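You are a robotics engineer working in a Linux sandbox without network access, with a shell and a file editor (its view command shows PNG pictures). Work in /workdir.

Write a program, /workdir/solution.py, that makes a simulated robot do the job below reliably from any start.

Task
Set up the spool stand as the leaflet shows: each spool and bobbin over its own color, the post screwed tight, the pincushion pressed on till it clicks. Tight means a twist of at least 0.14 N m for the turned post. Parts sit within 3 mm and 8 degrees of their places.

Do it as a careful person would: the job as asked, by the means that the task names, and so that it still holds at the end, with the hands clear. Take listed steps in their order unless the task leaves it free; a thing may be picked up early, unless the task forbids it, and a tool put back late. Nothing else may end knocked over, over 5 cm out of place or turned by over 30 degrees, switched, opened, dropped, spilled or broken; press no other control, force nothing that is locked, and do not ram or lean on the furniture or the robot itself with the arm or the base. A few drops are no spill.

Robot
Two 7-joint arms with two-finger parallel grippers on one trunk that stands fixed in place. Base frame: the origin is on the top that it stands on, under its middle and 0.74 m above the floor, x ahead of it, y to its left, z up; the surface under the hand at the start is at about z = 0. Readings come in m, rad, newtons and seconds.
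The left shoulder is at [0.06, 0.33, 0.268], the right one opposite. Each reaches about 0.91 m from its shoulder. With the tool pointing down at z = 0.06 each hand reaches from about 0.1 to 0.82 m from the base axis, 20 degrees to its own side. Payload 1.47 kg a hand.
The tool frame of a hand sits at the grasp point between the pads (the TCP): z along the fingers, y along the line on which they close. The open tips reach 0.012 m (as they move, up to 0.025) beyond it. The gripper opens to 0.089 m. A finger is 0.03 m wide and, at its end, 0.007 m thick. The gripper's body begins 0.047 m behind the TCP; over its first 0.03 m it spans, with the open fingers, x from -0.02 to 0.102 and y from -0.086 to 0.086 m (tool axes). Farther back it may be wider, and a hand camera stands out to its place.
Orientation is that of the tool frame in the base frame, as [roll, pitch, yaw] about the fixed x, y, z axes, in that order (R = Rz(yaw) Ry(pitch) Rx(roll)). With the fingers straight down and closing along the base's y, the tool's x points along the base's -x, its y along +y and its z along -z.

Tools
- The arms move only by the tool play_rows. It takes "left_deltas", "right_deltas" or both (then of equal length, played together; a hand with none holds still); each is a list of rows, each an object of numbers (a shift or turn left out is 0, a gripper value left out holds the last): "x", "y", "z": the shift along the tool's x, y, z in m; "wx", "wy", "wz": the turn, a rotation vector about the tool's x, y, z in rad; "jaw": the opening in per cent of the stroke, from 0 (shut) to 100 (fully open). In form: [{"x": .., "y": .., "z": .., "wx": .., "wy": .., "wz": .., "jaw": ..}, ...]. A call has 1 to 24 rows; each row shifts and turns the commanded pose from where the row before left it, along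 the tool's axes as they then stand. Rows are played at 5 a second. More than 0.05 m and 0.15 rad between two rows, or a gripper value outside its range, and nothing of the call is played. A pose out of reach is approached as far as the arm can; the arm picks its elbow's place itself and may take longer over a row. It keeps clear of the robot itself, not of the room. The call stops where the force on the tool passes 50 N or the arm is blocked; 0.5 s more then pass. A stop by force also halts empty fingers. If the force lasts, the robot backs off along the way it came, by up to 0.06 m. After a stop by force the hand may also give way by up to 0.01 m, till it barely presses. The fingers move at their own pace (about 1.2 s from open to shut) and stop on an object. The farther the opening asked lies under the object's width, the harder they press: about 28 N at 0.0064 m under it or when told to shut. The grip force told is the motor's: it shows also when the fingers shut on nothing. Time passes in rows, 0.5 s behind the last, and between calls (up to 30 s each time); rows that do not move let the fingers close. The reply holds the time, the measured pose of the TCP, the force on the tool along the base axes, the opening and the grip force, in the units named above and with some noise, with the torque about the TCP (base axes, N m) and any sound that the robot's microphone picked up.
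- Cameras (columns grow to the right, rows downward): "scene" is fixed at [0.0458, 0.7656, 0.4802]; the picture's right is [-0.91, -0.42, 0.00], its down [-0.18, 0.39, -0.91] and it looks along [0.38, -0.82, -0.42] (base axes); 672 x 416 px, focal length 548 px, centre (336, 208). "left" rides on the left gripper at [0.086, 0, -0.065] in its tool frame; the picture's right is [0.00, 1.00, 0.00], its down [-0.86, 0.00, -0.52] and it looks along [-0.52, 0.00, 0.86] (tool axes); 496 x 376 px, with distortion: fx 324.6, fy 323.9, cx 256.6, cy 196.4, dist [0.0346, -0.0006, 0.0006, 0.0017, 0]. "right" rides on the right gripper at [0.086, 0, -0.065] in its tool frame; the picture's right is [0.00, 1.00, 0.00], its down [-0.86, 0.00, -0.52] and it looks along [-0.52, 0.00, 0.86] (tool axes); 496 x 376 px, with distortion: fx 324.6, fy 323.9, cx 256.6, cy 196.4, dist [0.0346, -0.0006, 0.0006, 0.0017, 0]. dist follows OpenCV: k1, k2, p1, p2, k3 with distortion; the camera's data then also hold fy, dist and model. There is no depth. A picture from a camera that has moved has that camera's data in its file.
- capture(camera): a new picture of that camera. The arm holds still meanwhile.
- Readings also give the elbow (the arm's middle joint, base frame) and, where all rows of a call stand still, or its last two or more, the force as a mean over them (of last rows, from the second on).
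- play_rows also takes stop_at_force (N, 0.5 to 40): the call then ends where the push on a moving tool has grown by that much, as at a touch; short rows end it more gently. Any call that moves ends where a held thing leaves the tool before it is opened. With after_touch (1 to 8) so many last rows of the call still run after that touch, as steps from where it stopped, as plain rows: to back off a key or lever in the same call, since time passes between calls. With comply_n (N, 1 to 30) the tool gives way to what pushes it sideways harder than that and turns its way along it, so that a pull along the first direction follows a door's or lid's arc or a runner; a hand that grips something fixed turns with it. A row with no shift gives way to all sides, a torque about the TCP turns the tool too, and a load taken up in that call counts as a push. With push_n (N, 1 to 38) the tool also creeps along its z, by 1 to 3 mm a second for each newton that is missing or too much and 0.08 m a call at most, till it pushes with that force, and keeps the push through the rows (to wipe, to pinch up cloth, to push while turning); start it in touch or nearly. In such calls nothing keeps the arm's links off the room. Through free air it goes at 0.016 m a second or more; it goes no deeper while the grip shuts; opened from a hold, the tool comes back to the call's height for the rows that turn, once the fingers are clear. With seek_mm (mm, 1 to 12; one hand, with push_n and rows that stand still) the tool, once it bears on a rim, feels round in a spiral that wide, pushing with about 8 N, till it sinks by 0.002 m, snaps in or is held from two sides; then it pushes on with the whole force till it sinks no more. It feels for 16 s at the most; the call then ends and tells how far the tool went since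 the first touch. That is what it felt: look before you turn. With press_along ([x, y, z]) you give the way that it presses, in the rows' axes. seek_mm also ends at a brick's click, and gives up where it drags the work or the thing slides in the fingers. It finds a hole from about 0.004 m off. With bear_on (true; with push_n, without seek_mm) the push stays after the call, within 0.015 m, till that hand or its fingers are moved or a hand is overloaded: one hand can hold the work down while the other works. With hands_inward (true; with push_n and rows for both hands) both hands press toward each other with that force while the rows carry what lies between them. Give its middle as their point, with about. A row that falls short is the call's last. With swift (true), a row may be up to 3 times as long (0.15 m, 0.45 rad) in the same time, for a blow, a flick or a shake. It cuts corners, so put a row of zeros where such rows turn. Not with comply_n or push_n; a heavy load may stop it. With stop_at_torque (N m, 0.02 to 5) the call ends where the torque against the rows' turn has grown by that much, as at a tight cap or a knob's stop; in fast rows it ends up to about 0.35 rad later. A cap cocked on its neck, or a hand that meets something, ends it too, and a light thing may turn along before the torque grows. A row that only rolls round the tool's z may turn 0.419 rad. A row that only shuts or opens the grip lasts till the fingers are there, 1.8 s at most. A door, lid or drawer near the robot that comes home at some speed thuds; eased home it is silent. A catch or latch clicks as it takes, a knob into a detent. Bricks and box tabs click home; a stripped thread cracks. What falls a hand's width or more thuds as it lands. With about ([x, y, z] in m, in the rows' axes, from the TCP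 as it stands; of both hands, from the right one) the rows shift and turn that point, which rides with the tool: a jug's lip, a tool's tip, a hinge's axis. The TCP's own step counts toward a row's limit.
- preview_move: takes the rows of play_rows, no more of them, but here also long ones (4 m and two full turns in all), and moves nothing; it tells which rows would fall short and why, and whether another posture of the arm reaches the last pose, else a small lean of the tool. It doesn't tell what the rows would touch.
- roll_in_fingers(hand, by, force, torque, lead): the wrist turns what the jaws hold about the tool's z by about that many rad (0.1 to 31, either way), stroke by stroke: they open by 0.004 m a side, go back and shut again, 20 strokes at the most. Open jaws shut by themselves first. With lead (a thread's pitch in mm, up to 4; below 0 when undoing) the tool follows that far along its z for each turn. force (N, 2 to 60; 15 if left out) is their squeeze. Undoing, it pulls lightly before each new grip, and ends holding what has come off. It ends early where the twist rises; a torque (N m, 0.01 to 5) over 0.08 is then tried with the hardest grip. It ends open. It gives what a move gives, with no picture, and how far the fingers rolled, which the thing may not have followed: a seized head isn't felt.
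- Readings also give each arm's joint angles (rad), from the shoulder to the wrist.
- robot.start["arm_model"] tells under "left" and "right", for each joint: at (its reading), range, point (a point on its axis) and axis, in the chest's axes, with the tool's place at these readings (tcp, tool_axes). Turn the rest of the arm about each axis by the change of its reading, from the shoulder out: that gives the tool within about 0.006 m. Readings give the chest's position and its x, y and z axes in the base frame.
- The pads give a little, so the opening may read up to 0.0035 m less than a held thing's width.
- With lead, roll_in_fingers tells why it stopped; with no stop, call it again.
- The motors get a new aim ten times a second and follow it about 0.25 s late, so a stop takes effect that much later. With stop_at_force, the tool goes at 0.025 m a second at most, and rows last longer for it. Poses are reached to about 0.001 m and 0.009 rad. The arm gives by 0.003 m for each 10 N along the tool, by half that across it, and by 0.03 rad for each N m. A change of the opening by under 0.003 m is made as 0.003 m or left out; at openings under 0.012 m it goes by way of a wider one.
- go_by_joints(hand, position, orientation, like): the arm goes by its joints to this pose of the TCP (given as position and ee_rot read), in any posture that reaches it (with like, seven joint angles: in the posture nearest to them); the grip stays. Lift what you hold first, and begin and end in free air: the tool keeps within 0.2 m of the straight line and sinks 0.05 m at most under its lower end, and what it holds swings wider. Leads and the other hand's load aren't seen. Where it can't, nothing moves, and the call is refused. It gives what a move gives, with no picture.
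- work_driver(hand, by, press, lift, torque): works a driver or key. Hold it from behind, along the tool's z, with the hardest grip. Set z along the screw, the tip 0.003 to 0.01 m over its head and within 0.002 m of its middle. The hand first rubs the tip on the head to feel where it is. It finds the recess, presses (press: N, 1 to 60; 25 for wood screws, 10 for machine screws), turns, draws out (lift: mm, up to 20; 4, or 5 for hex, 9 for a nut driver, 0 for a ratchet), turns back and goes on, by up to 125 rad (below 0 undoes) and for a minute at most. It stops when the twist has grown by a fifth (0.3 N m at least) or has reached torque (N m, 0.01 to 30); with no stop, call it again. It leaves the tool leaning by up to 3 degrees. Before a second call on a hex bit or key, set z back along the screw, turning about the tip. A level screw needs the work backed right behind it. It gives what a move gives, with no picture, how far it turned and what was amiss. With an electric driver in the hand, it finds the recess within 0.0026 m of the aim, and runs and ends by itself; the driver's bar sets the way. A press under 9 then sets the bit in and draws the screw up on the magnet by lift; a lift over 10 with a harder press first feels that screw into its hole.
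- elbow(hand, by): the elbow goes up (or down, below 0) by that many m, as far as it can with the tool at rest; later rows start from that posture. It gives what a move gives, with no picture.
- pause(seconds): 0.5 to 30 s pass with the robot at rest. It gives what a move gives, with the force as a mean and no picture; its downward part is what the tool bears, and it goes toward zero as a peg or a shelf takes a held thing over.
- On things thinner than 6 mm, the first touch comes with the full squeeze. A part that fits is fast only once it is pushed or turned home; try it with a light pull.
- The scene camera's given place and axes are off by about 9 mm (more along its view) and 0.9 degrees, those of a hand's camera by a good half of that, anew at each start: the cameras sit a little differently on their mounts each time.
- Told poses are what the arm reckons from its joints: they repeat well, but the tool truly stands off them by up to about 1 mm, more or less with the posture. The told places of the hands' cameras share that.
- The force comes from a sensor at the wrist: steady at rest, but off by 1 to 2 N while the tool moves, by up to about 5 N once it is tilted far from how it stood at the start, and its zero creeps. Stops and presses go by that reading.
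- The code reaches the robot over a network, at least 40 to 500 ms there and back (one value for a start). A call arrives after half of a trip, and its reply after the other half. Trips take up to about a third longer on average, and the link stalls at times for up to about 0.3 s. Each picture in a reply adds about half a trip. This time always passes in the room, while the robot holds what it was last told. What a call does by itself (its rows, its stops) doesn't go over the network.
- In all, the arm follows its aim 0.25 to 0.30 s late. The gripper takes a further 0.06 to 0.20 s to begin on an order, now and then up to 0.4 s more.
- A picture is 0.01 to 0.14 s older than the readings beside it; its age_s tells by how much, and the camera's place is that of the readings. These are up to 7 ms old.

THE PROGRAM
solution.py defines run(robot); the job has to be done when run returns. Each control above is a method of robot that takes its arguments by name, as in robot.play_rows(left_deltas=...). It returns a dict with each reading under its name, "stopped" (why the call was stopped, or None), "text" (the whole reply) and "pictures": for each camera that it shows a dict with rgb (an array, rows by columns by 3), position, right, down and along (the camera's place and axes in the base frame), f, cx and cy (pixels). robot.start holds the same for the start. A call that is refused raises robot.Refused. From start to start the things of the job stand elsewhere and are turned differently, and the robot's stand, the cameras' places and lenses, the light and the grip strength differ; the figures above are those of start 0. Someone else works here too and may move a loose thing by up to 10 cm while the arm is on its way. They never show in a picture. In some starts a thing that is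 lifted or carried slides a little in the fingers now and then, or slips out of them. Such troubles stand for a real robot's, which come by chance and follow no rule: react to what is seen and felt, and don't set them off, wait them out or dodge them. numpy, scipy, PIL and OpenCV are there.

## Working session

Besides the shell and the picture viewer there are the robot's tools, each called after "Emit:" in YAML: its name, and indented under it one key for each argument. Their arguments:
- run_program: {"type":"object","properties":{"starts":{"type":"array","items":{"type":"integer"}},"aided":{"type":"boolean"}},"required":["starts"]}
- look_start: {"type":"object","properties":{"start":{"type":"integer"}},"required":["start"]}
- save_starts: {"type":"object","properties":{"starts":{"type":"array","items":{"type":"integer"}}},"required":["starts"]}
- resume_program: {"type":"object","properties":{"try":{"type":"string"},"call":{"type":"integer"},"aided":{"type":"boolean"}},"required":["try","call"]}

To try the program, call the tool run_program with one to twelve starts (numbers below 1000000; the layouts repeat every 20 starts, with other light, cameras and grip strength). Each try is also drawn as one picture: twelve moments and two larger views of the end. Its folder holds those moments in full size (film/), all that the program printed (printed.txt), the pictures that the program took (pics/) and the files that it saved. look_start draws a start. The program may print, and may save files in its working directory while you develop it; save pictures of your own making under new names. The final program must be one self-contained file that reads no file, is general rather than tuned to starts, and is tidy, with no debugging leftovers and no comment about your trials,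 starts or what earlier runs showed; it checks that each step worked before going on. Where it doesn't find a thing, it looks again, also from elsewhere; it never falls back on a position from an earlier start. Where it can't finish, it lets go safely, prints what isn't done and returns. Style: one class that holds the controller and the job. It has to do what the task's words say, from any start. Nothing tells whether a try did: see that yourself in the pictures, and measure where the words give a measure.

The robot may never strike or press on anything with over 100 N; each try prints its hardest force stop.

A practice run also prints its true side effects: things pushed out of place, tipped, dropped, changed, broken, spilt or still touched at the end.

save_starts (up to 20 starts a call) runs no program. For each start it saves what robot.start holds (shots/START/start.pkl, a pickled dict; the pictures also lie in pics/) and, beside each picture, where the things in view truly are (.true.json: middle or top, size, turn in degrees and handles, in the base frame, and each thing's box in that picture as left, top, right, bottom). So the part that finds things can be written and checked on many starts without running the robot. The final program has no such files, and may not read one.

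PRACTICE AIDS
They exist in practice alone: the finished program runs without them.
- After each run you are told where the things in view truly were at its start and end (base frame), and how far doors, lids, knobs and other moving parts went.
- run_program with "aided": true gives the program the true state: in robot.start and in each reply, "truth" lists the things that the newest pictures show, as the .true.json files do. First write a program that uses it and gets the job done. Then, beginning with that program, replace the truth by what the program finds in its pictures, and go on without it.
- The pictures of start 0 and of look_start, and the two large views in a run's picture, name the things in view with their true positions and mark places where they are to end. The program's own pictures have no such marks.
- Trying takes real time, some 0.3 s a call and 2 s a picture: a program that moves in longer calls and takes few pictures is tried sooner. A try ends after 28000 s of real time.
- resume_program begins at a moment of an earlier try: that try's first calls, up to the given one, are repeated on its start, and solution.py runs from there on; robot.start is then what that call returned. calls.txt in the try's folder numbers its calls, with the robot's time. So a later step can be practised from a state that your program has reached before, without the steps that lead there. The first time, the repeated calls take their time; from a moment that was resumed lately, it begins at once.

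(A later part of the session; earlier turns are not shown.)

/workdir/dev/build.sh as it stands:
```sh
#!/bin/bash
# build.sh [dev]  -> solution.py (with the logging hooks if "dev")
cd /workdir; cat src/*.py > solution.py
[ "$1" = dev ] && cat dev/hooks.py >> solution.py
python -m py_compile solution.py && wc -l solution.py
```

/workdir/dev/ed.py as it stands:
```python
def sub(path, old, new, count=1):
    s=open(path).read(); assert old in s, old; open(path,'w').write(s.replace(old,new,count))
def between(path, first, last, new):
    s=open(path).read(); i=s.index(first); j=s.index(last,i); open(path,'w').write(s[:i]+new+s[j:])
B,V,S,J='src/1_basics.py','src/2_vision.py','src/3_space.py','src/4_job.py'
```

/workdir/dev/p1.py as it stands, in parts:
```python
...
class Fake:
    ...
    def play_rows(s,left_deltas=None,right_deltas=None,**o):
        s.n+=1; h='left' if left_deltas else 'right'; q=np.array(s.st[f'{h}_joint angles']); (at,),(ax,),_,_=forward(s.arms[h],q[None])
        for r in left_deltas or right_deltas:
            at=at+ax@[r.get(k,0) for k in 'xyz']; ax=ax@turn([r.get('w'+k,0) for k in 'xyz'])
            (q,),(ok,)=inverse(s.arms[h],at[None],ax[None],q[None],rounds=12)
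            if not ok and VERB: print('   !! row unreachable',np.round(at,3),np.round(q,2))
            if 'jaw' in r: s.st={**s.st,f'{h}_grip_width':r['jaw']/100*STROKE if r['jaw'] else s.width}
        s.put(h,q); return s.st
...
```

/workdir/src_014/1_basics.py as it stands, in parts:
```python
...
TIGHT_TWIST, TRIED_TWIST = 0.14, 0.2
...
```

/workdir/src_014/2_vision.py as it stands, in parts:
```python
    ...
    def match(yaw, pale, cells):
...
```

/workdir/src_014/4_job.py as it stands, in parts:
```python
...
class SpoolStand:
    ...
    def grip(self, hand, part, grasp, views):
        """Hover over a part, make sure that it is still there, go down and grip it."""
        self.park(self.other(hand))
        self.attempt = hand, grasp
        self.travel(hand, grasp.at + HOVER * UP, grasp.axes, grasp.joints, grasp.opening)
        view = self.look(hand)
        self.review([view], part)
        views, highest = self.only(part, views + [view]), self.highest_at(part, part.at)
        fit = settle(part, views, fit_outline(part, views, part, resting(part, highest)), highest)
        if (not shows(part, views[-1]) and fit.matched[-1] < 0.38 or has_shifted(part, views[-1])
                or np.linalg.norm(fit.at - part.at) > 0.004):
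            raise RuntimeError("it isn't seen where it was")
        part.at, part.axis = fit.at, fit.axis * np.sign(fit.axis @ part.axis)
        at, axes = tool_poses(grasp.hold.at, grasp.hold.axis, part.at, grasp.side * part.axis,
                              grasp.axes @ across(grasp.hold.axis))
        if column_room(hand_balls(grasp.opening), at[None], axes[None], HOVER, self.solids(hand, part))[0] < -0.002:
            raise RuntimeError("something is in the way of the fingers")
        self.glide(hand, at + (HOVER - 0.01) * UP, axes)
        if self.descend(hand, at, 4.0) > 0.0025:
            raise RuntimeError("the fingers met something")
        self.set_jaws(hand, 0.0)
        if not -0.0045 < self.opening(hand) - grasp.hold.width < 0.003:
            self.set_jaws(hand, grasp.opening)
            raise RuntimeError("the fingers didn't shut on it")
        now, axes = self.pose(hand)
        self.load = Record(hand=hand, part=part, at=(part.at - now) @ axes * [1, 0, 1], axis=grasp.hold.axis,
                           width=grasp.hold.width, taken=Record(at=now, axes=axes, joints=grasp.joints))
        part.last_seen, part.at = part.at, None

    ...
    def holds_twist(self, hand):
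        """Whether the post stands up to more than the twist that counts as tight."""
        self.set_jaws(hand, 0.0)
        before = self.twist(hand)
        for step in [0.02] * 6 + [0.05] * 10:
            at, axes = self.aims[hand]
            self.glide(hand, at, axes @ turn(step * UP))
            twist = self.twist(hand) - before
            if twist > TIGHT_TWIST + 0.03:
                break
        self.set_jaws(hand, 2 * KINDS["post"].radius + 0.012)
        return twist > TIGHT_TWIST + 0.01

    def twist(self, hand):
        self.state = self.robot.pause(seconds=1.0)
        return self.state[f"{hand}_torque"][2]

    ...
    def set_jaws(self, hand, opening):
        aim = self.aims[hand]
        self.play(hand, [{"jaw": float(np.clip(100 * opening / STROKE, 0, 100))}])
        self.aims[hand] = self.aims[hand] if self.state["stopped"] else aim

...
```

```bash
cd /workdir; for s in 119 114 115 138; do echo "== $s"; awk '/> screw_tight/{f=1} f{print} /> release/{if(f) exit}' runs/015_start$s/log.txt | cut -c1-260; done; ls runs/015_start119; cat runs/015_start119/printed.txt
```

```text
== 119
  > screw_tight right post
   #89 t193 play r 5 {'push_n': 5, 'press_along': [-0.0, -0.01, 1.0]} p[276.  -66.2 118.3] w25.7 F[-1.2  2.2  5.1] q[ 0.81 -0.26  0.08  2.66  0.03  0.74  0.34]   
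   #90 t194 play r 1  p[276.  -66.4 118.4] w25.7 F[ 1.5  4.7 -2.2] q[ 0.81 -0.26  0.08  2.66  0.03  0.74  0.34]   
   #91 t259 roll r  {'by': 25, 'force': 20, 'torque': 0.2, 'lead': 1.0} p[277.8 -70.3 115.8] w37.9 F[-0.1  0.6  0.4] q[-0.13 -0.47  1.02  2.64  0.56  0.84  3.06]  ['fingers rolled: 18.85'] 
   #92 t295 roll r  {'by': 25, 'force': 20, 'torque': 0.2, 'lead': 1.0} p[277.8 -69.9 114.4] w37.9 F[-0.3  0.5  0.4] q[ 0.08 -0.37  0.82  2.66  0.38  0.77  2.15] the twist at the wrist rose to the torque asked for ['fingers rolled: 5.393'] 
   > holds_twist right
    #93 t296 play r 1  p[277.8 -69.9 114.4] w25.7 F[-0.2  0.5  0.3] q[ 0.08 -0.37  0.82  2.66  0.38  0.77  2.15]   
    #94 pause torque [0.09, 0.08, 0.0] [-0.03, -0.07, 0.04]
    #95 t299 play r 1  p[277.8 -69.9 114.4] w25.7 F[0.  0.4 0.3] q[ 0.08 -0.37  0.82  2.66  0.38  0.77  2.16]   
    #96 pause torque [0.04, 0.04, 0.0] [-0.05, 0.01, 0.18]
    #97 t301 play r 1  p[277.8 -69.8 114.4] w25.2 F[0.2 0.4 0.4] q[ 0.08 -0.37  0.82  2.66  0.38  0.77  2.18]   
    #98 pause torque [0.05, 0.0, 0.01] [-0.04, -0.01, 0.2]
    #99 t304 play r 1  p[277.8 -69.8 114.4] w25.2 F[0.  0.4 0.3] q[ 0.07 -0.37  0.83  2.66  0.38  0.77  2.2 ]   
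    #100 pause torque [0.08, 0.06, 0.0] [-0.05, -0.03, 0.19]
    #101 t306 play r 1  p[277.8 -69.8 114.4] w25.2 F[0.2 0.2 0.3] q[ 0.07 -0.37  0.83  2.66  0.39  0.77  2.22]   
    #102 pause torque [0.08, 0.07, 0.01] [-0.04, -0.01, 0.19]
    #103 t309 play r 1  p[277.8 -69.8 114.4] w25.2 F[0.2 0.3 0.6] q[ 0.06 -0.37  0.84  2.66  0.39  0.77  2.24]   
    #104 pause torque [0.09, 0.04, 0.0] [-0.03, -0.02, 0.21]
    #105 t311 play r 1  p[277.8 -69.8 114.3] w25.2 F[0.1 0.2 0.3] q[ 0.06 -0.38  0.84  2.66  0.39  0.77  2.26]   
    #106 pause torque [0.09, 0.04, 0.01] [-0.04, 0.0, 0.22]
    #107 t314 play r 1  p[277.8 -69.8 114.3] w37.9 F[0.  0.3 0.3] q[ 0.06 -0.38  0.84  2.66  0.39  0.77  2.26]   
    True
  > release right
== 114
  > screw_tight right post
   #87 t219 play r 5 {'push_n': 5, 'press_along': [-0.0, -0.0, 1.0]} p[308.9 -58.6 118.3] w25.7 F[-0.9  1.   3.6] q[ 0.76 -0.17  0.07  2.57  0.01  0.74  0.29]   
   #88 t220 play r 1  p[308.9 -58.5 118.4] w25.7 F[-0.3  0.5  0.2] q[ 0.76 -0.17  0.07  2.57  0.01  0.74  0.29]   
   #89 t285 roll r  {'by': 25, 'force': 20, 'torque': 0.2, 'lead': 1.0} p[308.9 -58.5 114.6] w38.0 F[-0.3  0.  -0.4] q[ 0.24 -0.18  0.59  2.57  0.16  0.74  2.64]  ['fingers rolled: 18.151'] 
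   #90 t322 roll r  {'by': 25, 'force': 20, 'torque': 0.2, 'lead': 1.0} p[309.1 -58.  112.4] w38.0 F[-0.5 -0.1 -0.3] q[-0.14 -0.25  0.98  2.55  0.31  0.76  2.13] the twist at the wrist rose to the torque asked for ['fingers rolled: 6.091'] 
   > holds_twist right
    #91 t323 play r 1  p[309.1 -58.  112.4] w25.1 F[-0.7 -0.2 -0.2] q[-0.14 -0.25  0.98  2.55  0.31  0.76  2.13]   
    #92 pause torque [0.05, -0.01, 0.0] [-0.01, -0.06, 0.04]
    #93 t326 play r 1  p[309.1 -57.9 112.4] w25.1 F[-0.4 -0.7  0.2] q[-0.15 -0.25  0.98  2.55  0.31  0.76  2.15]   
    #94 pause torque [0.07, -0.03, 0.0] [0.01, -0.04, 0.17]
    #95 t329 play r 1  p[309.1 -58.  112.4] w25.1 F[-0.3 -0.3 -0.1] q[-0.15 -0.25  0.98  2.56  0.32  0.76  2.17]   
    #96 pause torque [0.06, -0.02, 0.0] [-0.01, -0.05, 0.21]
    #97 t332 play r 1  p[309.1 -58.  112.4] w25.1 F[-0.3 -0.5  0. ] q[-0.15 -0.26  0.99  2.56  0.32  0.76  2.18]   
    #98 pause torque [0.06, -0.01, 0.0] [0.01, -0.05, 0.22]
    #99 t335 play r 1  p[309.1 -58.  112.3] w38.0 F[-0.3 -0.1 -0.3] q[-0.16 -0.26  0.99  2.56  0.32  0.76  2.19]   
    True
  > release right
== 115
  > screw_tight right post
   #107 t243 play r 5 {'push_n': 5, 'press_along': [-0.0, -0.0, 1.0]} p[372.8 -48.1 118. ] w25.5 F[-2.4 -1.6  4.8] q[ 0.67  0.    0.07  2.38 -0.    0.75 -0.05]   
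   #108 t244 play r 1  p[372.8 -48.1 118. ] w25.5 F[-0.8 -0.1  0.8] q[ 0.67  0.    0.07  2.38 -0.    0.75 -0.05]   
   #109 t309 roll r  {'by': 25, 'force': 20, 'torque': 0.2, 'lead': 1.0} p[372.7 -48.5 114.8] w38.1 F[-0.4 -0.4  0.6] q[ 0.44  0.01  0.3   2.39 -0.    0.74  2.57]  ['fingers rolled: 18.326'] 
   #110 t354 roll r  {'by': 25, 'force': 20, 'torque': 0.2, 'lead': 1.0} p[373.1 -48.1 114. ] w38.1 F[-0.3 -0.4  0.5] q[0.38 0.02 0.35 2.38 0.01 0.75 0.  ] the twist at the wrist rose to the torque asked for ['fingers rolled: 6.336'] 
   > holds_twist right
    #111 t356 play r 1  p[373.1 -48.1 114. ] w25.5 F[-0.5 -0.4  0.8] q[ 0.38  0.02  0.35  2.38  0.01  0.75 -0.  ]   
    #112 pause torque [0.01, 0.0, -0.01] [0.06, -0.06, 0.04]
    #113 t358 play r 1  p[373.1 -48.1 114. ] w25.2 F[ 0.2 -0.6  0.8] q[0.38 0.02 0.35 2.38 0.01 0.75 0.02]   
    #114 pause torque [0.0, 0.0, -0.01] [0.08, -0.04, 0.21]
    #115 t361 play r 1  p[373.1 -48.1 114. ] w25.2 F[ 0.4 -0.6  0.8] q[0.38 0.02 0.35 2.38 0.01 0.75 0.04]   
    #116 pause torque [0.03, 0.01, 0.0] [0.05, -0.01, 0.18]
    #117 t364 play r 1  p[373.1 -48.1 114. ] w25.2 F[ 0.3 -0.8  0.7] q[0.38 0.02 0.35 2.38 0.01 0.74 0.06]   
    #118 pause torque [0.03, -0.03, -0.01] [0.08, -0.02, 0.2]
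    #119 t366 play r 1  p[373.2 -48.1 114. ] w25.2 F[ 0.1 -0.7  0.7] q[0.38 0.02 0.35 2.38 0.02 0.74 0.08]   
    #120 pause torque [0.02, -0.01, -0.01] [0.07, -0.03, 0.25]
    #121 t369 play r 1  p[373.2 -48.1 114. ] w38.1 F[ 0.  -0.3  0.6] q[0.38 0.02 0.35 2.38 0.02 0.74 0.08]   
    True
  > release right
== 138
  > screw_tight right post
   #80 t177 play r 5 {'push_n': 5, 'press_along': [0.0, 0.0, 1.0]} p[317.1  35.9 118. ] w25.2 F[-1.2 -2.4  4.5] q[ 0.89  0.08  0.06  2.29 -0.    0.77  0.18]   
   #81 t178 play r 1  p[317.1  35.8 118. ] w25.2 F[ 0.  -0.5  0.2] q[ 0.89  0.08  0.06  2.29 -0.    0.77  0.18]   
   #82 t243 roll r  {'by': 25, 'force': 20, 'torque': 0.2, 'lead': 1.0} p[317.3  36.3 113.9] w38.0 F[ 0.5 -0.4 -0.1] q[ 0.7   0.1   0.25  2.28 -0.02  0.78  2.63]  ['fingers rolled: 18.151'] 
   #83 t288 roll r  {'by': 25, 'force': 20, 'torque': 0.2, 'lead': 1.0} p[316.7  35.4 112.3] w38.0 F[ 0.5 -0.4 -0.2] q[ 0.53  0.11  0.43  2.28 -0.04  0.78  0.18] the twist at the wrist rose to the torque asked for ['fingers rolled: 6.72'] 
   > holds_twist right
    #84 t290 play r 1  p[316.7  35.4 112.3] w25.2 F[ 0.5 -0.4  0. ] q[ 0.53  0.11  0.43  2.28 -0.04  0.78  0.18]   
    #85 pause torque [0.09, 0.09, 0.02] [0.05, 0.08, -0.02]
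    #86 t292 play r 1  p[316.7  35.4 112.3] w25.2 F[ 0.8 -0.5  0. ] q[ 0.53  0.11  0.43  2.28 -0.04  0.78  0.19]   
    #87 pause torque [0.06, 0.08, 0.01] [0.06, 0.07, 0.24]
    #88 t295 play r 1  p[316.7  35.4 112.3] w38.0 F[ 0.3 -0.3 -0.2] q[ 0.53  0.11  0.43  2.28 -0.04  0.78  0.2 ]   
    True
  > release right
calls.txt
film
film.png
log.txt
pics
printed.txt
solution.py
The post is in place.
The red spool is in place.
The yellow spool is in place.
The blue spool is in place.
The red bobbin is in place.
The yellow bobbin is in place.
The blue bobbin is in place.
The pincushion is in place.
The spool stand is set up.
```

```bash
cd /workdir; sed -n 105,109p runs/015_start119/calls.txt | cut -c1-200; cat > solution.py <<'E'
import numpy as np
def run(robot):
    def tz(n=1):
        return np.mean([robot.pause(seconds=1.0)['right_torque'][2] for _ in range(n)])
    print('open', robot.start['right_grip_width'], [round(tz(),3) for _ in range(4)])
    r=robot.play_rows(right_deltas=[{'jaw':0}])
    print('shut', r['right_grip_width'], [round(tz(),3) for _ in range(3)])
    out=[]
    for i in range(25):
        r=robot.play_rows(right_deltas=[{'wz':-0.012}]); out.append(round(tz(),2))
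    print('undo',out)
    r=robot.play_rows(right_deltas=[{'jaw':45}])
    print('open', [round(tz(),3) for _ in range(4)])
E
```

```text
105 311.4 s play_rows
106 313.0 s pause
107 314.3 s play_rows
108 315.8 s play_rows
109 317.0 s play_rows
```

Emit:
resume_program:
  try: "015_start119"
  call: 107

```text
start 119: the program ran to its end; ended at 397 s after 63 calls; force stops 0; side effects: none; picture: runs/016_start119/film.png
truly, at the start (base frame, m): spool stand base middle [0.276, -0.066, 0.041], turned -97.0 degrees; red quilting spool middle [0.313, 0.082, 0.029], turned -111.0 degrees; red bobbin middle [0.354, 0.275, 0.014], turned -34.0 degrees; yellow quilting spool middle [0.194, 0.129, 0.029], turned -156.0 degrees; yellow bobbin middle [0.361, 0.129, 0.01], turned 76.0 degrees; blue quilting spool middle [0.312, 0.227, 0.029], turned -136.0 degrees; blue bobbin middle [0.229, 0.177, 0.014], turned -123.0 degrees; turned post middle [0.331, -0.401, 0.013], turned -71.0 degrees; tomato pincushion middle [0.206, -0.28, 0.032], turned -143.0 degrees; spool stand leaflet middle [0.506, -0.118, 0.133], turned -90.0 degrees; quilting thread board middle [0.273, 0.187, 0.004], turned -102.0 degrees; pincushion board middle [0.276, -0.245, 0.004], turned -87.0 degrees
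truly, at the end (base frame, m): spool stand base middle [0.278, -0.07, 0.041], turned -101.0 degrees; red quilting spool middle [0.313, 0.082, 0.029], turned -111.0 degrees; red bobbin middle [0.354, 0.275, 0.014], turned -34.0 degrees; yellow quilting spool middle [0.194, 0.129, 0.029], turned -156.0 degrees; yellow bobbin middle [0.361, 0.129, 0.01], turned 76.0 degrees; blue quilting spool middle [0.312, 0.227, 0.029], turned -136.0 degrees; blue bobbin middle [0.229, 0.177, 0.014], turned -123.0 degrees; turned post middle [0.278, -0.07, 0.068], turned -25.0 degrees; tomato pincushion middle [0.206, -0.28, 0.032], turned -143.0 degrees; pincushion board middle [0.276, -0.245, 0.004], turned -87.0 degrees; spool stand leaflet middle [0.506, -0.118, 0.133], turned -90.0 degrees; quilting thread board middle [0.273, 0.187, 0.004], turned -102.0 degrees
open 0.0379 [np.float64(0.0), np.float64(0.0), np.float64(0.0), np.float64(0.0)]
shut 0.0252 [np.float64(0.02), np.float64(0.01), np.float64(0.01)]
undo [np.float64(-0.25), np.float64(-0.25), np.float64(-0.24), np.float64(-0.24), np.float64(-0.21), np.float64(-0.25), np.float64(-0.22), np.float64(-0.22), np.float64(-0.23), np.float64(-0.17), np.float64(-0.2), np.float64(-0.18), np.float64(-0.19), np.float64(-0.19), np.float64(-0.17), np.float64(-0.18), np.float64(-0.18), np.float64(-0.16), np.float64(-0.17), np.float64(-0.16), np.float64(-0.13), np.float64(-0.14), np.float64(-0.13), np.float64(-0.12), np.float64(-0.12)]
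open [np.float64(-0.01), np.float64(-0.01), np.float64(-0.01), np.float64(-0.01)]
```

```bash
cd /workdir
python - <<'E'
exec(open('dev/ed.py').read())
sub(J,'''        self.set_jaws(hand, 0.0)
        before = self.twist(hand)
        for step''','''        idle = self.twist(hand)
        self.set_jaws(hand, 0.0)
        for step''')
sub(J,'''            twist = self.twist(hand) - before
            if twist > TIGHT_TWIST + 0.03:''','''            twist = self.twist(hand) - idle
            if twist > TIGHT_TWIST + 0.05:''')
E
bash dev/build.sh; python -m pyflakes solution.py; python -m pycodestyle --max-line-length=120 solution.py | head; awk 'length>120{print FILENAME":"FNR": "length}' src/*.py; awk 'length>120' src/*.py | wc -l; cat dev/p1.py | head -80
```

```text
1945 solution.py
src/2_vision.py:72: 121
src/2_vision.py:127: 121
src/2_vision.py:351: 124
src/2_vision.py:355: 123
src/2_vision.py:448: 128
src/3_space.py:5: 121
src/3_space.py:109: 121
src/3_space.py:170: 122
src/3_space.py:299: 123
src/3_space.py:311: 121
src/3_space.py:332: 124
src/3_space.py:357: 131
src/3_space.py:383: 122
src/4_job.py:207: 126
src/4_job.py:240: 130
src/4_job.py:254: 125
src/4_job.py:386: 121
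src/4_job.py:481: 121
src/4_job.py:646: 129
src/4_job.py:671: 126
src/4_job.py:719: 122
21
# kinematic dry run of the job on true layouts (no vision)
exec(open('dev/data.py').read())
import traceback
class Fake:
    class Refused(Exception): pass
    def __init__(s,layout):
        s.start=pickle.load(open(f'shots/{layout}/start.pkl','rb')); s.st={k:v for k,v in s.start.items() if k not in('pictures','arm_model')}
        s.arms={h:make_arm(s.start,h) for h in HANDS}; s.n=0; s.width=None
    def put(s,h,q):
        (at,),(ax,),_,_=forward(s.arms[h],q[None]); s.st={**s.st,f'{h}_position':at.tolist(),f'{h}_ee_rot':Rotation.from_matrix(ax).as_euler('xyz').tolist(),f'{h}_joint angles':q.tolist(),'stopped':None,'text':'snap',f'{h}_contact_force':[0,0,0]}
    def go_by_joints(s,hand,position,orientation,like):
        s.n+=1; s.put(hand,np.array(like)); return s.st
    def play_rows(s,left_deltas=None,right_deltas=None,**o):
        s.n+=1; h='left' if left_deltas else 'right'; q=np.array(s.st[f'{h}_joint angles']); (at,),(ax,),_,_=forward(s.arms[h],q[None])
        for r in left_deltas or right_deltas:
            at=at+ax@[r.get(k,0) for k in 'xyz']; ax=ax@turn([r.get('w'+k,0) for k in 'xyz'])
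            (q,),(ok,)=inverse(s.arms[h],at[None],ax[None],q[None],rounds=12)
            if not ok and VERB: print('   !! row unreachable',np.round(at,3),np.round(q,2))
            if 'jaw' in r: s.st={**s.st,f'{h}_grip_width':r['jaw']/100*STROKE if r['jaw'] else s.width}
        s.put(h,q); return s.st
class Dry(SpoolStand):
    def survey(s):
        T=truth(s.layout); rng=np.random.default_rng(s.seed)
        b=T['spool stand base']; s.base=Record(at=np.array(b['centre'])*[1,1,0],yaw=rng.uniform(0,6.3),order=1)
        l=T['spool stand leaflet']; yaw=np.radians(l['yaw']+90); s.leaflet=Record(at=np.array(l['centre'])*[1,1,0]-0.0965*heading(yaw),yaw=yaw)
        s.boards=[Record(at=np.array(T[n]['centre'])*[1,1,0],yaw=np.radians(T[n]['yaw']),size=z) for n,z in zip(('quilting thread board','pincushion board'),BOARD_SIZES)]
        for p in s.parts:
            t=T.get({'post':'turned post','cushion':'tomato pincushion','spool':p.colour+' quilting spool','bobbin':p.name}[p.kind])
            if t is None: p.done=True; p.at=s.seat(p); continue
            pass; ti=np.radians(t['tilt']); p.at=np.array(t['centre'])
            az=np.radians(t['yaw']-90) if p.kind=='post' else rng.uniform(0,6.3)
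            if 10<t['tilt']<60:
                bd=s.boards[0]; loc=(p.at-bd.at)@turn(bd.yaw*UP); k=np.argmax(np.abs(loc[:2])-np.divide(bd.size,2)); az=bd.yaw+k*np.pi/2+(loc[k]<0)*np.pi
            p.axis=np.sin(ti)*heading(az)+np.cos(ti)*UP; p.at[2]=max(p.at[2],hang(p.kind,p.axis)); p.last_seen=p.at
        exec(os.environ.get('TWEAK',''))
        s.park('right'); s.park('left')
    def install(s,p):
        if not p.done: super().install(p)
    def look(s,h):
        a=s.pose(h)[1]@s.cameras[h].told_axes; return Record(yaw=np.arctan2(-a[1,2],-a[0,2]))
    def thread_on(s,h,p,at,drop): s.glide(h,at); return True
    def measure(s,p):
        v=[]
        for _ in range(2): v.append(s.look_at(s.hands_for(p.at),p.at,v,part=p))
        return v
    def grip(s,hand,part,grasp,views):
        s.robot.width=grasp.hold.width; s.park(s.other(hand)); s.attempt=hand,grasp
        s.travel(hand,grasp.at+HOVER*UP,grasp.axes,grasp.joints,grasp.opening); s.glide(hand,grasp.at); s.set_jaws(hand,0)
        s.load=Record(hand=hand,part=part,at=grasp.hold.at,axis=grasp.hold.axis,width=grasp.hold.width,taken=grasp); part.last_seen,part.at=part.at,None
    def plan(s,part,goals):
        t=time.process_time(); p=super().plan(part,goals); ac=lambda x: np.degrees(np.arccos(np.clip(x,-1,1)))
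        if VERB or p is None or p.cost>3 and not(part.kind=='post' and p.cost<6.5 and p.placing.goal.tilt==0):
            print('  ',part.name.ljust(13),'tilt %3.0f'%ac(part.axis[2]),'NONE' if p is None else p.hand[0]+' cost %.1f+%.1f lean %2.0f->%2.0f open %.0f hold %s drop %.0f %s'%(p.grasp.cost,p.placing.cost,ac(-p.grasp.axes[2,2]),ac(-p.placing.axes[2,2]),p.grasp.opening*1e3,np.round(p.grasp.hold.at[::2]*1e3),p.placing.drop*1e3,'seat' if p.placing.goal.on_stand else 'rest %s %.0f'%(np.round(p.placing.goal.at,2),np.degrees(p.placing.goal.tilt))),'%.0fs'%(time.process_time()-t))
        return p
    def set_down(s,h,p,pl):
        super().set_down(h,p,pl); p.at=pl.goal.at.copy()
        if 0<pl.goal.tilt<0.8: p.at=pl.goal.at+(KINDS[p.kind].half-hang(p.kind,pl.way))*UP; p.axis=UP
    def check_hold(s,h): return s.look(h)
    def check_base(s,v): return True
    def sits(s,p,v): return True
    def screw_tight(s,*a): s.load=None; a[1].at,a[1].axis=s.seat(a[1]),UP
    def press_on(s,*a): pass
ROUNDS,TRIES=1,5
VERB=len(sys.argv)>3
for L in eval(sys.argv[1]) if 'p1' in sys.argv[0] else []:
    r=Fake(L); d=Dry(r); d.layout=L; d.seed=int(sys.argv[2])*100+L; t=time.time(); print('== layout',L)
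    try: d.run()
    except Exception: traceback.print_exc()
    print('   calls',r.n,'time %.0f'%(time.time()-t),flush=True)
python3.13: No module named pyflakes
python3.13: No module named pycodestyle
```

```bash
cd /workdir; ls runs/014_start100/pics | head -12; cat dev/mont.py
```

```text
000_left.json
000_left.png
000_right.json
000_right.png
000_scene.json
000_scene.png
003_left.json
003_left.png
006_left.json
006_left.png
008_left.json
008_left.png
import sys,pickle,cv2,numpy as np
def mont(ims,cols,out,scale=1):
    ims=[cv2.resize(i,None,fx=scale,fy=scale,interpolation=cv2.INTER_CUBIC if scale>1 else cv2.INTER_AREA) for i in ims]
    h=max(i.shape[0] for i in ims); w=max(i.shape[1] for i in ims)
    ims=[np.pad(i,((0,h-i.shape[0]),(0,w-i.shape[1]),(0,0))) for i in ims]
    while len(ims)%cols: ims.append(np.zeros_like(ims[0]))
    cv2.imwrite(out,np.vstack([np.hstack(ims[i:i+cols]) for i in range(0,len(ims),cols)]))
if __name__=='__main__':
    # mont.py out cols scale files...
    ims=[]
    for f in sys.argv[4:]:
        im=cv2.imread(f); cv2.putText(im,f.split('/')[-1][:-4],(3,14),0,0.45,(0,255,255),1); ims.append(im)
    mont(ims,int(sys.argv[2]),sys.argv[1],float(sys.argv[3]))
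```

```bash
cd /workdir; fs=""; for d in runs/014_start1* runs/015_start11*; do f=$(ls $d/pics/*_right.png | sed -n 3p); fs="$fs $f"; done; python dev/mont.py v/a.png 5 0.8 $fs; echo $fs
```

```text
runs/014_start100/pics/015_right.png runs/014_start101/pics/016_right.png runs/014_start102/pics/017_right.png runs/014_start103/pics/016_right.png runs/014_start104/pics/017_right.png runs/014_start105/pics/016_right.png runs/014_start106/pics/016_right.png runs/014_start107/pics/016_right.png runs/014_start108/pics/016_right.png runs/014_start109/pics/017_right.png runs/014_start110/pics/020_right.png runs/014_start111/pics/016_right.png runs/015_start112/pics/015_right.png runs/015_start113/pics/016_right.png runs/015_start114/pics/016_right.png runs/015_start115/pics/016_right.png runs/015_start116/pics/016_right.png runs/015_start117/pics/016_right.png runs/015_start118/pics/018_right.png runs/015_start119/pics/017_right.png
```

View /workdir/v/a.png

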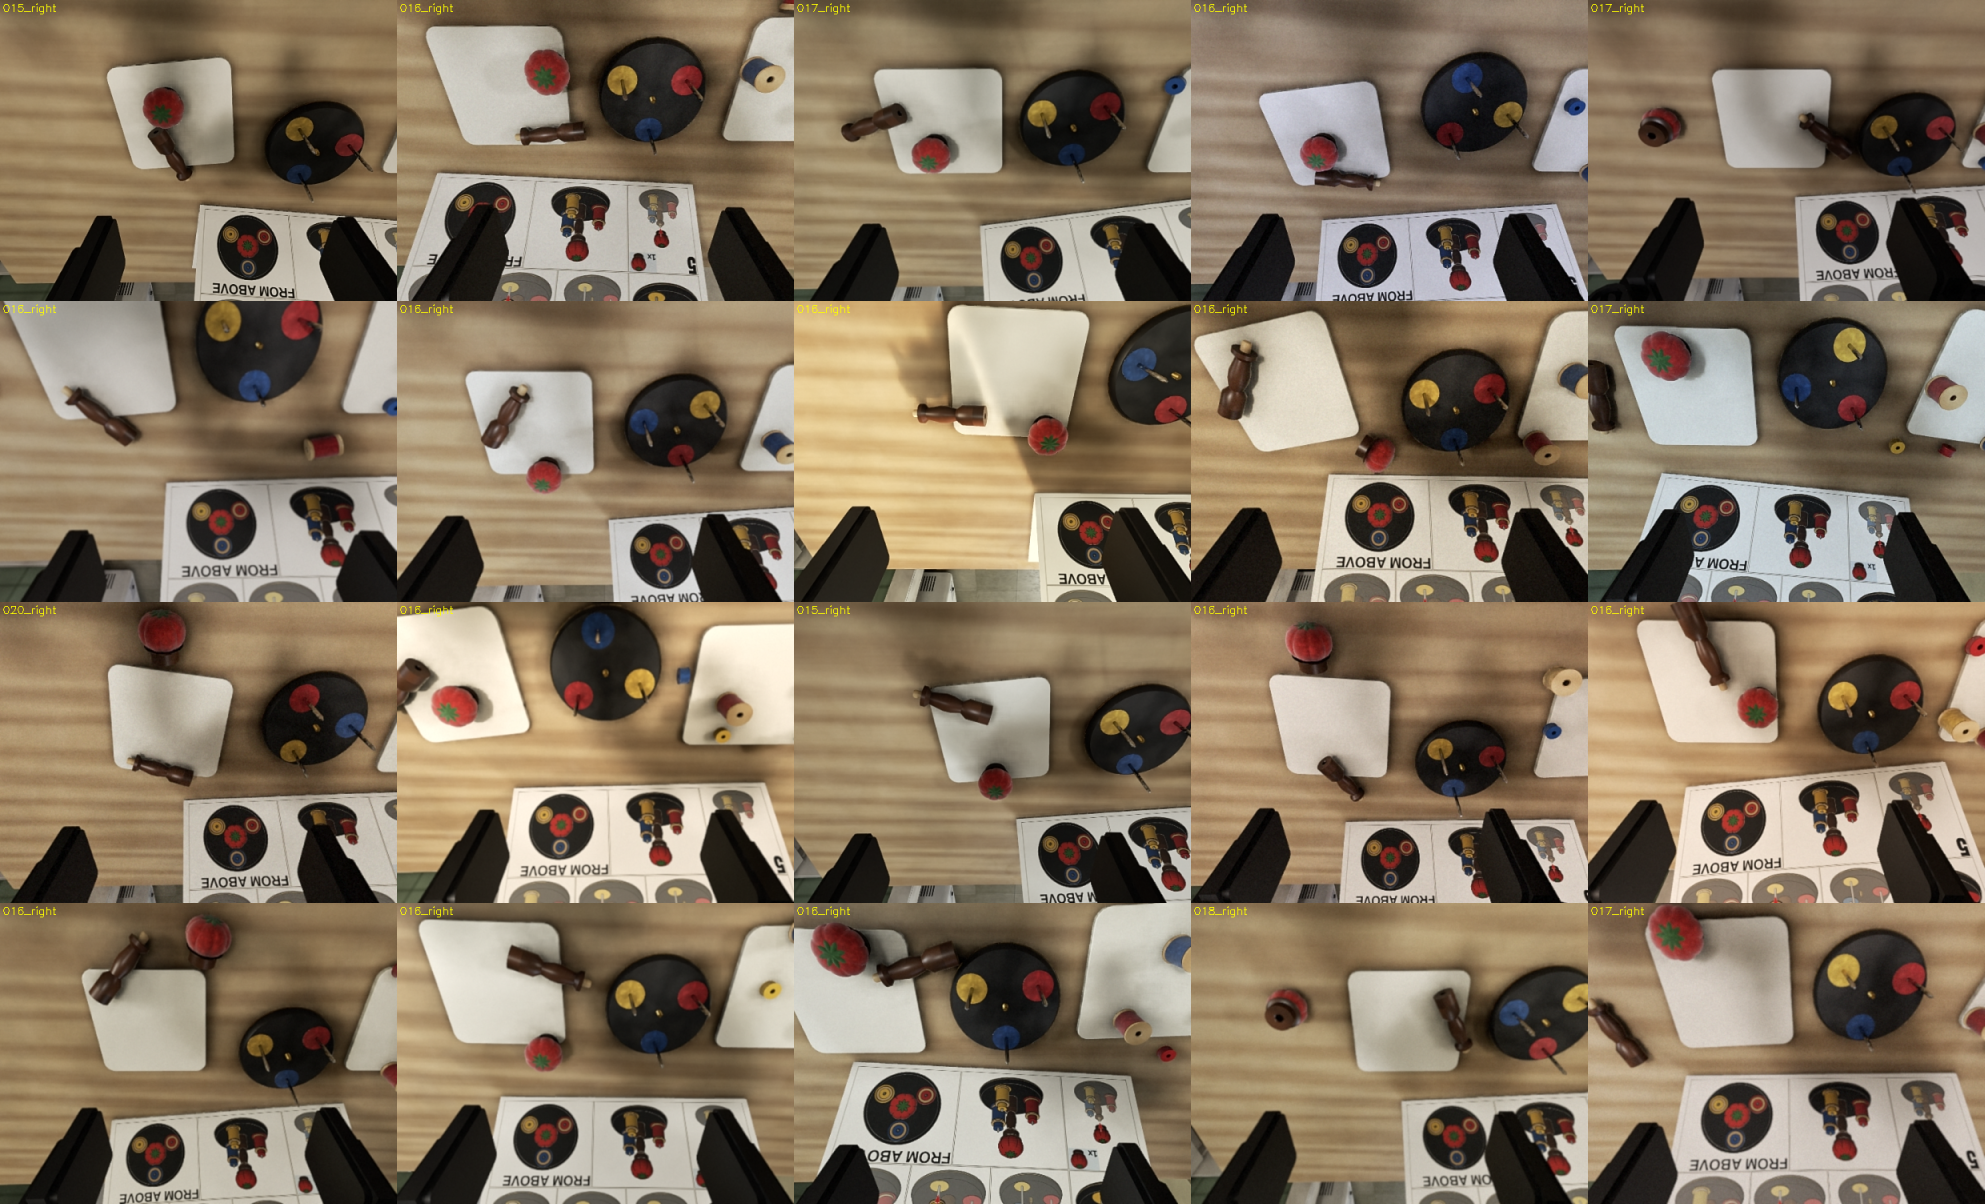

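```bash
cd /workdir; awk 'length>120{print FILENAME":"FNR":"$0}' src/*.py; cat > dev/lint.py <<'E'
import ast,re,sys,collections
src=open('solution.py').read(); t=ast.parse(src)
loads=collections.Counter(n.id for n in ast.walk(t) if isinstance(n,ast.Name) and isinstance(n.ctx,ast.Load))
attrs=collections.Counter(n.attr for n in ast.walk(t) if isinstance(n,ast.Attribute) and isinstance(n.ctx,ast.Load))
for n in t.body:
    if isinstance(n,ast.FunctionDef) and not loads[n.name]: print('unused func',n.name)
    if isinstance(n,ast.Assign):
        for x in ast.walk(n.targets[0]):
            if isinstance(x,ast.Name) and not loads[x.id]: print('unused const',x.id)
    if isinstance(n,ast.ClassDef):
        for m in n.body:
            if isinstance(m,ast.FunctionDef) and not attrs[m.name] and m.name[:2]!='__': print('unused method',m.name)
top={n.name for n in t.body if isinstance(n,ast.FunctionDef)}
for f in ast.walk(t):
    if isinstance(f,ast.FunctionDef):
        l={n.id for n in ast.walk(f) if isinstance(n,ast.Name) and isinstance(n.ctx,ast.Load)}
        st={n.id for n in ast.walk(f) if isinstance(n,ast.Name) and isinstance(n.ctx,ast.Store)}|{a.arg for a in f.args.args}
        u=st-l-{'_','self'}
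        if u: print(f.name,f.lineno,'unused',u)
        if st&top: print(f.name,f.lineno,'shadows',st&top)
for c in ast.walk(t):
    if isinstance(c,ast.Call) and getattr(c.func,'id','') in('Record','make_kind'):
        for k in c.keywords:
            if k.arg and not attrs[k.arg]: print('unused field',k.arg,c.lineno)
L=src.split('\n')
for i,l in enumerate(L):
    if len(l)>120: print('long',i+1,len(l))
    if l!=l.rstrip(): print('trailing',i+1)
    if re.match(r'(def|class) ',l) and (L[i-1] or L[i-2] or not L[i-3]): print('spacing',i+1)
print('no docstring:',[f.name for f in ast.walk(t) if isinstance(f,ast.FunctionDef) and not ast.get_docstring(f)])
E
python dev/lint.py | grep -v ^long
```

```text
src/2_vision.py:72:    """A view with these things hidden, save where spared ones are. Each is given as points that its outline encloses."""
src/2_vision.py:127:    summit = strength >= np.maximum(*(drop[np.arange(len(peak)), np.clip(peak + k, 0, len(steps) - 1)] for k in (-3, 3)))
src/2_vision.py:351:        return score + sum(likeness(part, [view], placed(seat_on(middle, part)[None])[:, 0], np.tile(UP, (len(rows), 1)))[0]
src/2_vision.py:355:    best = evolve(rate, guesses, lambda rows, scale: rows + chance.normal(size=rows.shape) * scale * min(spread / 3, 0.01))
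src/2_vision.py:448:        near = [view for view in views if sample(view.clear, project(view, seed + heading(np.arange(6.0))[None] * 0.012)).any()]
src/3_space.py:5:                  points=chest + model["point"] @ axes, axes=unit(model["axis"] @ axes), tcp=chest + model["tcp"] @ axes,
src/3_space.py:109:    return solid((first + last) / 2, (radius, np.linalg.norm(last - first) / 2), frame_about(unit(last - first)), margin)
src/3_space.py:170:    seeds = np.array([EASY_POSTURE + [0, 0, 0, 0, wrist, 0, roll] for wrist, roll in product((0, -1.2, 1.2), (-2, 0, 2))])
src/3_space.py:299:    offsets = grid_points([0.0] if straight else np.arange(-0.012, 0.0121, 0.003), (0,), np.arange(-0.009, 0.0151, 0.0015))
src/3_space.py:311:    nearest = axis[:, :, None] * np.clip(np.sum(to_body * axis[:, :, None], axis=-1), -shape.half, shape.half)[..., None]
src/3_space.py:332:    return Record(at=([0, 0, tip_reach(2 * shape.half)] + offsets * [1, 1, -1])[None], axis=np.eye(3)[1:2], cost=cost[None],
src/3_space.py:357:        cost = holds.cost[slant, usable, None] + np.where(room > 0, np.exp(-np.abs(room) / 0.001), np.inf).reshape(len(usable), -1)
src/3_space.py:383:        options = sorted((option for option in options if np.isfinite(option.cost)), key=lambda option: option.cost)[:150]
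src/4_job.py:207:            self.glide(hand, np.append((now + axes @ hold.at)[:2], now[2]), pointing_down(np.arctan2(axes[1, 0], axes[0, 0])))
src/4_job.py:240:        if not self.go_to_best(hand, np.tile(top + 0.04 * UP, (12, 1)), np.array([pointing_down(yaw) for yaw in yaws]), 0 * yaws):
src/4_job.py:254:                         if column_room(hand_balls(width + spare), at[None] + 0.002 * UP, axes[None], HOVER, things)[0] > 0),
src/4_job.py:386:                    plans += self.plans_for(hand, part, self.goals(hand, part, rest), left + 0.4 * (hand in self.parked))
src/4_job.py:481:        return max(seen, key=lambda base: sum(np.linalg.norm(base.at - other.at) < 0.03 for other in seen), default=None)
src/4_job.py:646:        return any(self.go_to_best(hand, *viewpoints(self.cameras[hand], target, reach + farther, yaws, elevations, aside), cost)
src/4_job.py:671:        return self.surroundings() + arm_solids(self.arms[other], self.joints(other), 0.0) + [solid((0, 0, 0), (2, 2, 0.055))]
src/4_job.py:719:                                                   orientation=Rotation.from_matrix(frames[-1]).as_euler("xyz").tolist()))
unused const BASE_TOP
unused func run
hand_balls 766 shadows {'across'}
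put_back 1461 unused {'part'}
put_below 1468 unused {'part'}
unused field profile 136
unused field profile 143
unused field profile 148
unused field profile 153
unused field score 445
no docstring: ['unit', 'turn', 'grid_points', 'angle_between', 'told_axes', 'project', 'rays', 'pad_rims', 'moved_base', 'joint_bounds', 'rod', 'part_solid', 'distance', 'pillar', 'run', 'both', 'over', 'is_pad', 'pixels', 'misses', 'middle_misfit', 'rim_pixels', 'rim_misfit', 'template', 'local', 'match', 'rate', 'rate', 'vary', 'prior', 'refine', 'misses', 'moved', 'misfit', 'string', 'roomy', 'frame', 'poses', '__init__', 'run', 'twist', 'seat', 'leaflet_solid', 'other', 'likeliest_base', 'held_outline', 'look', 'pose', 'joints', 'opening', 'park', 'set_jaws', 'play', 'placed', 'prior', 'height', 'is_past_tip']
```

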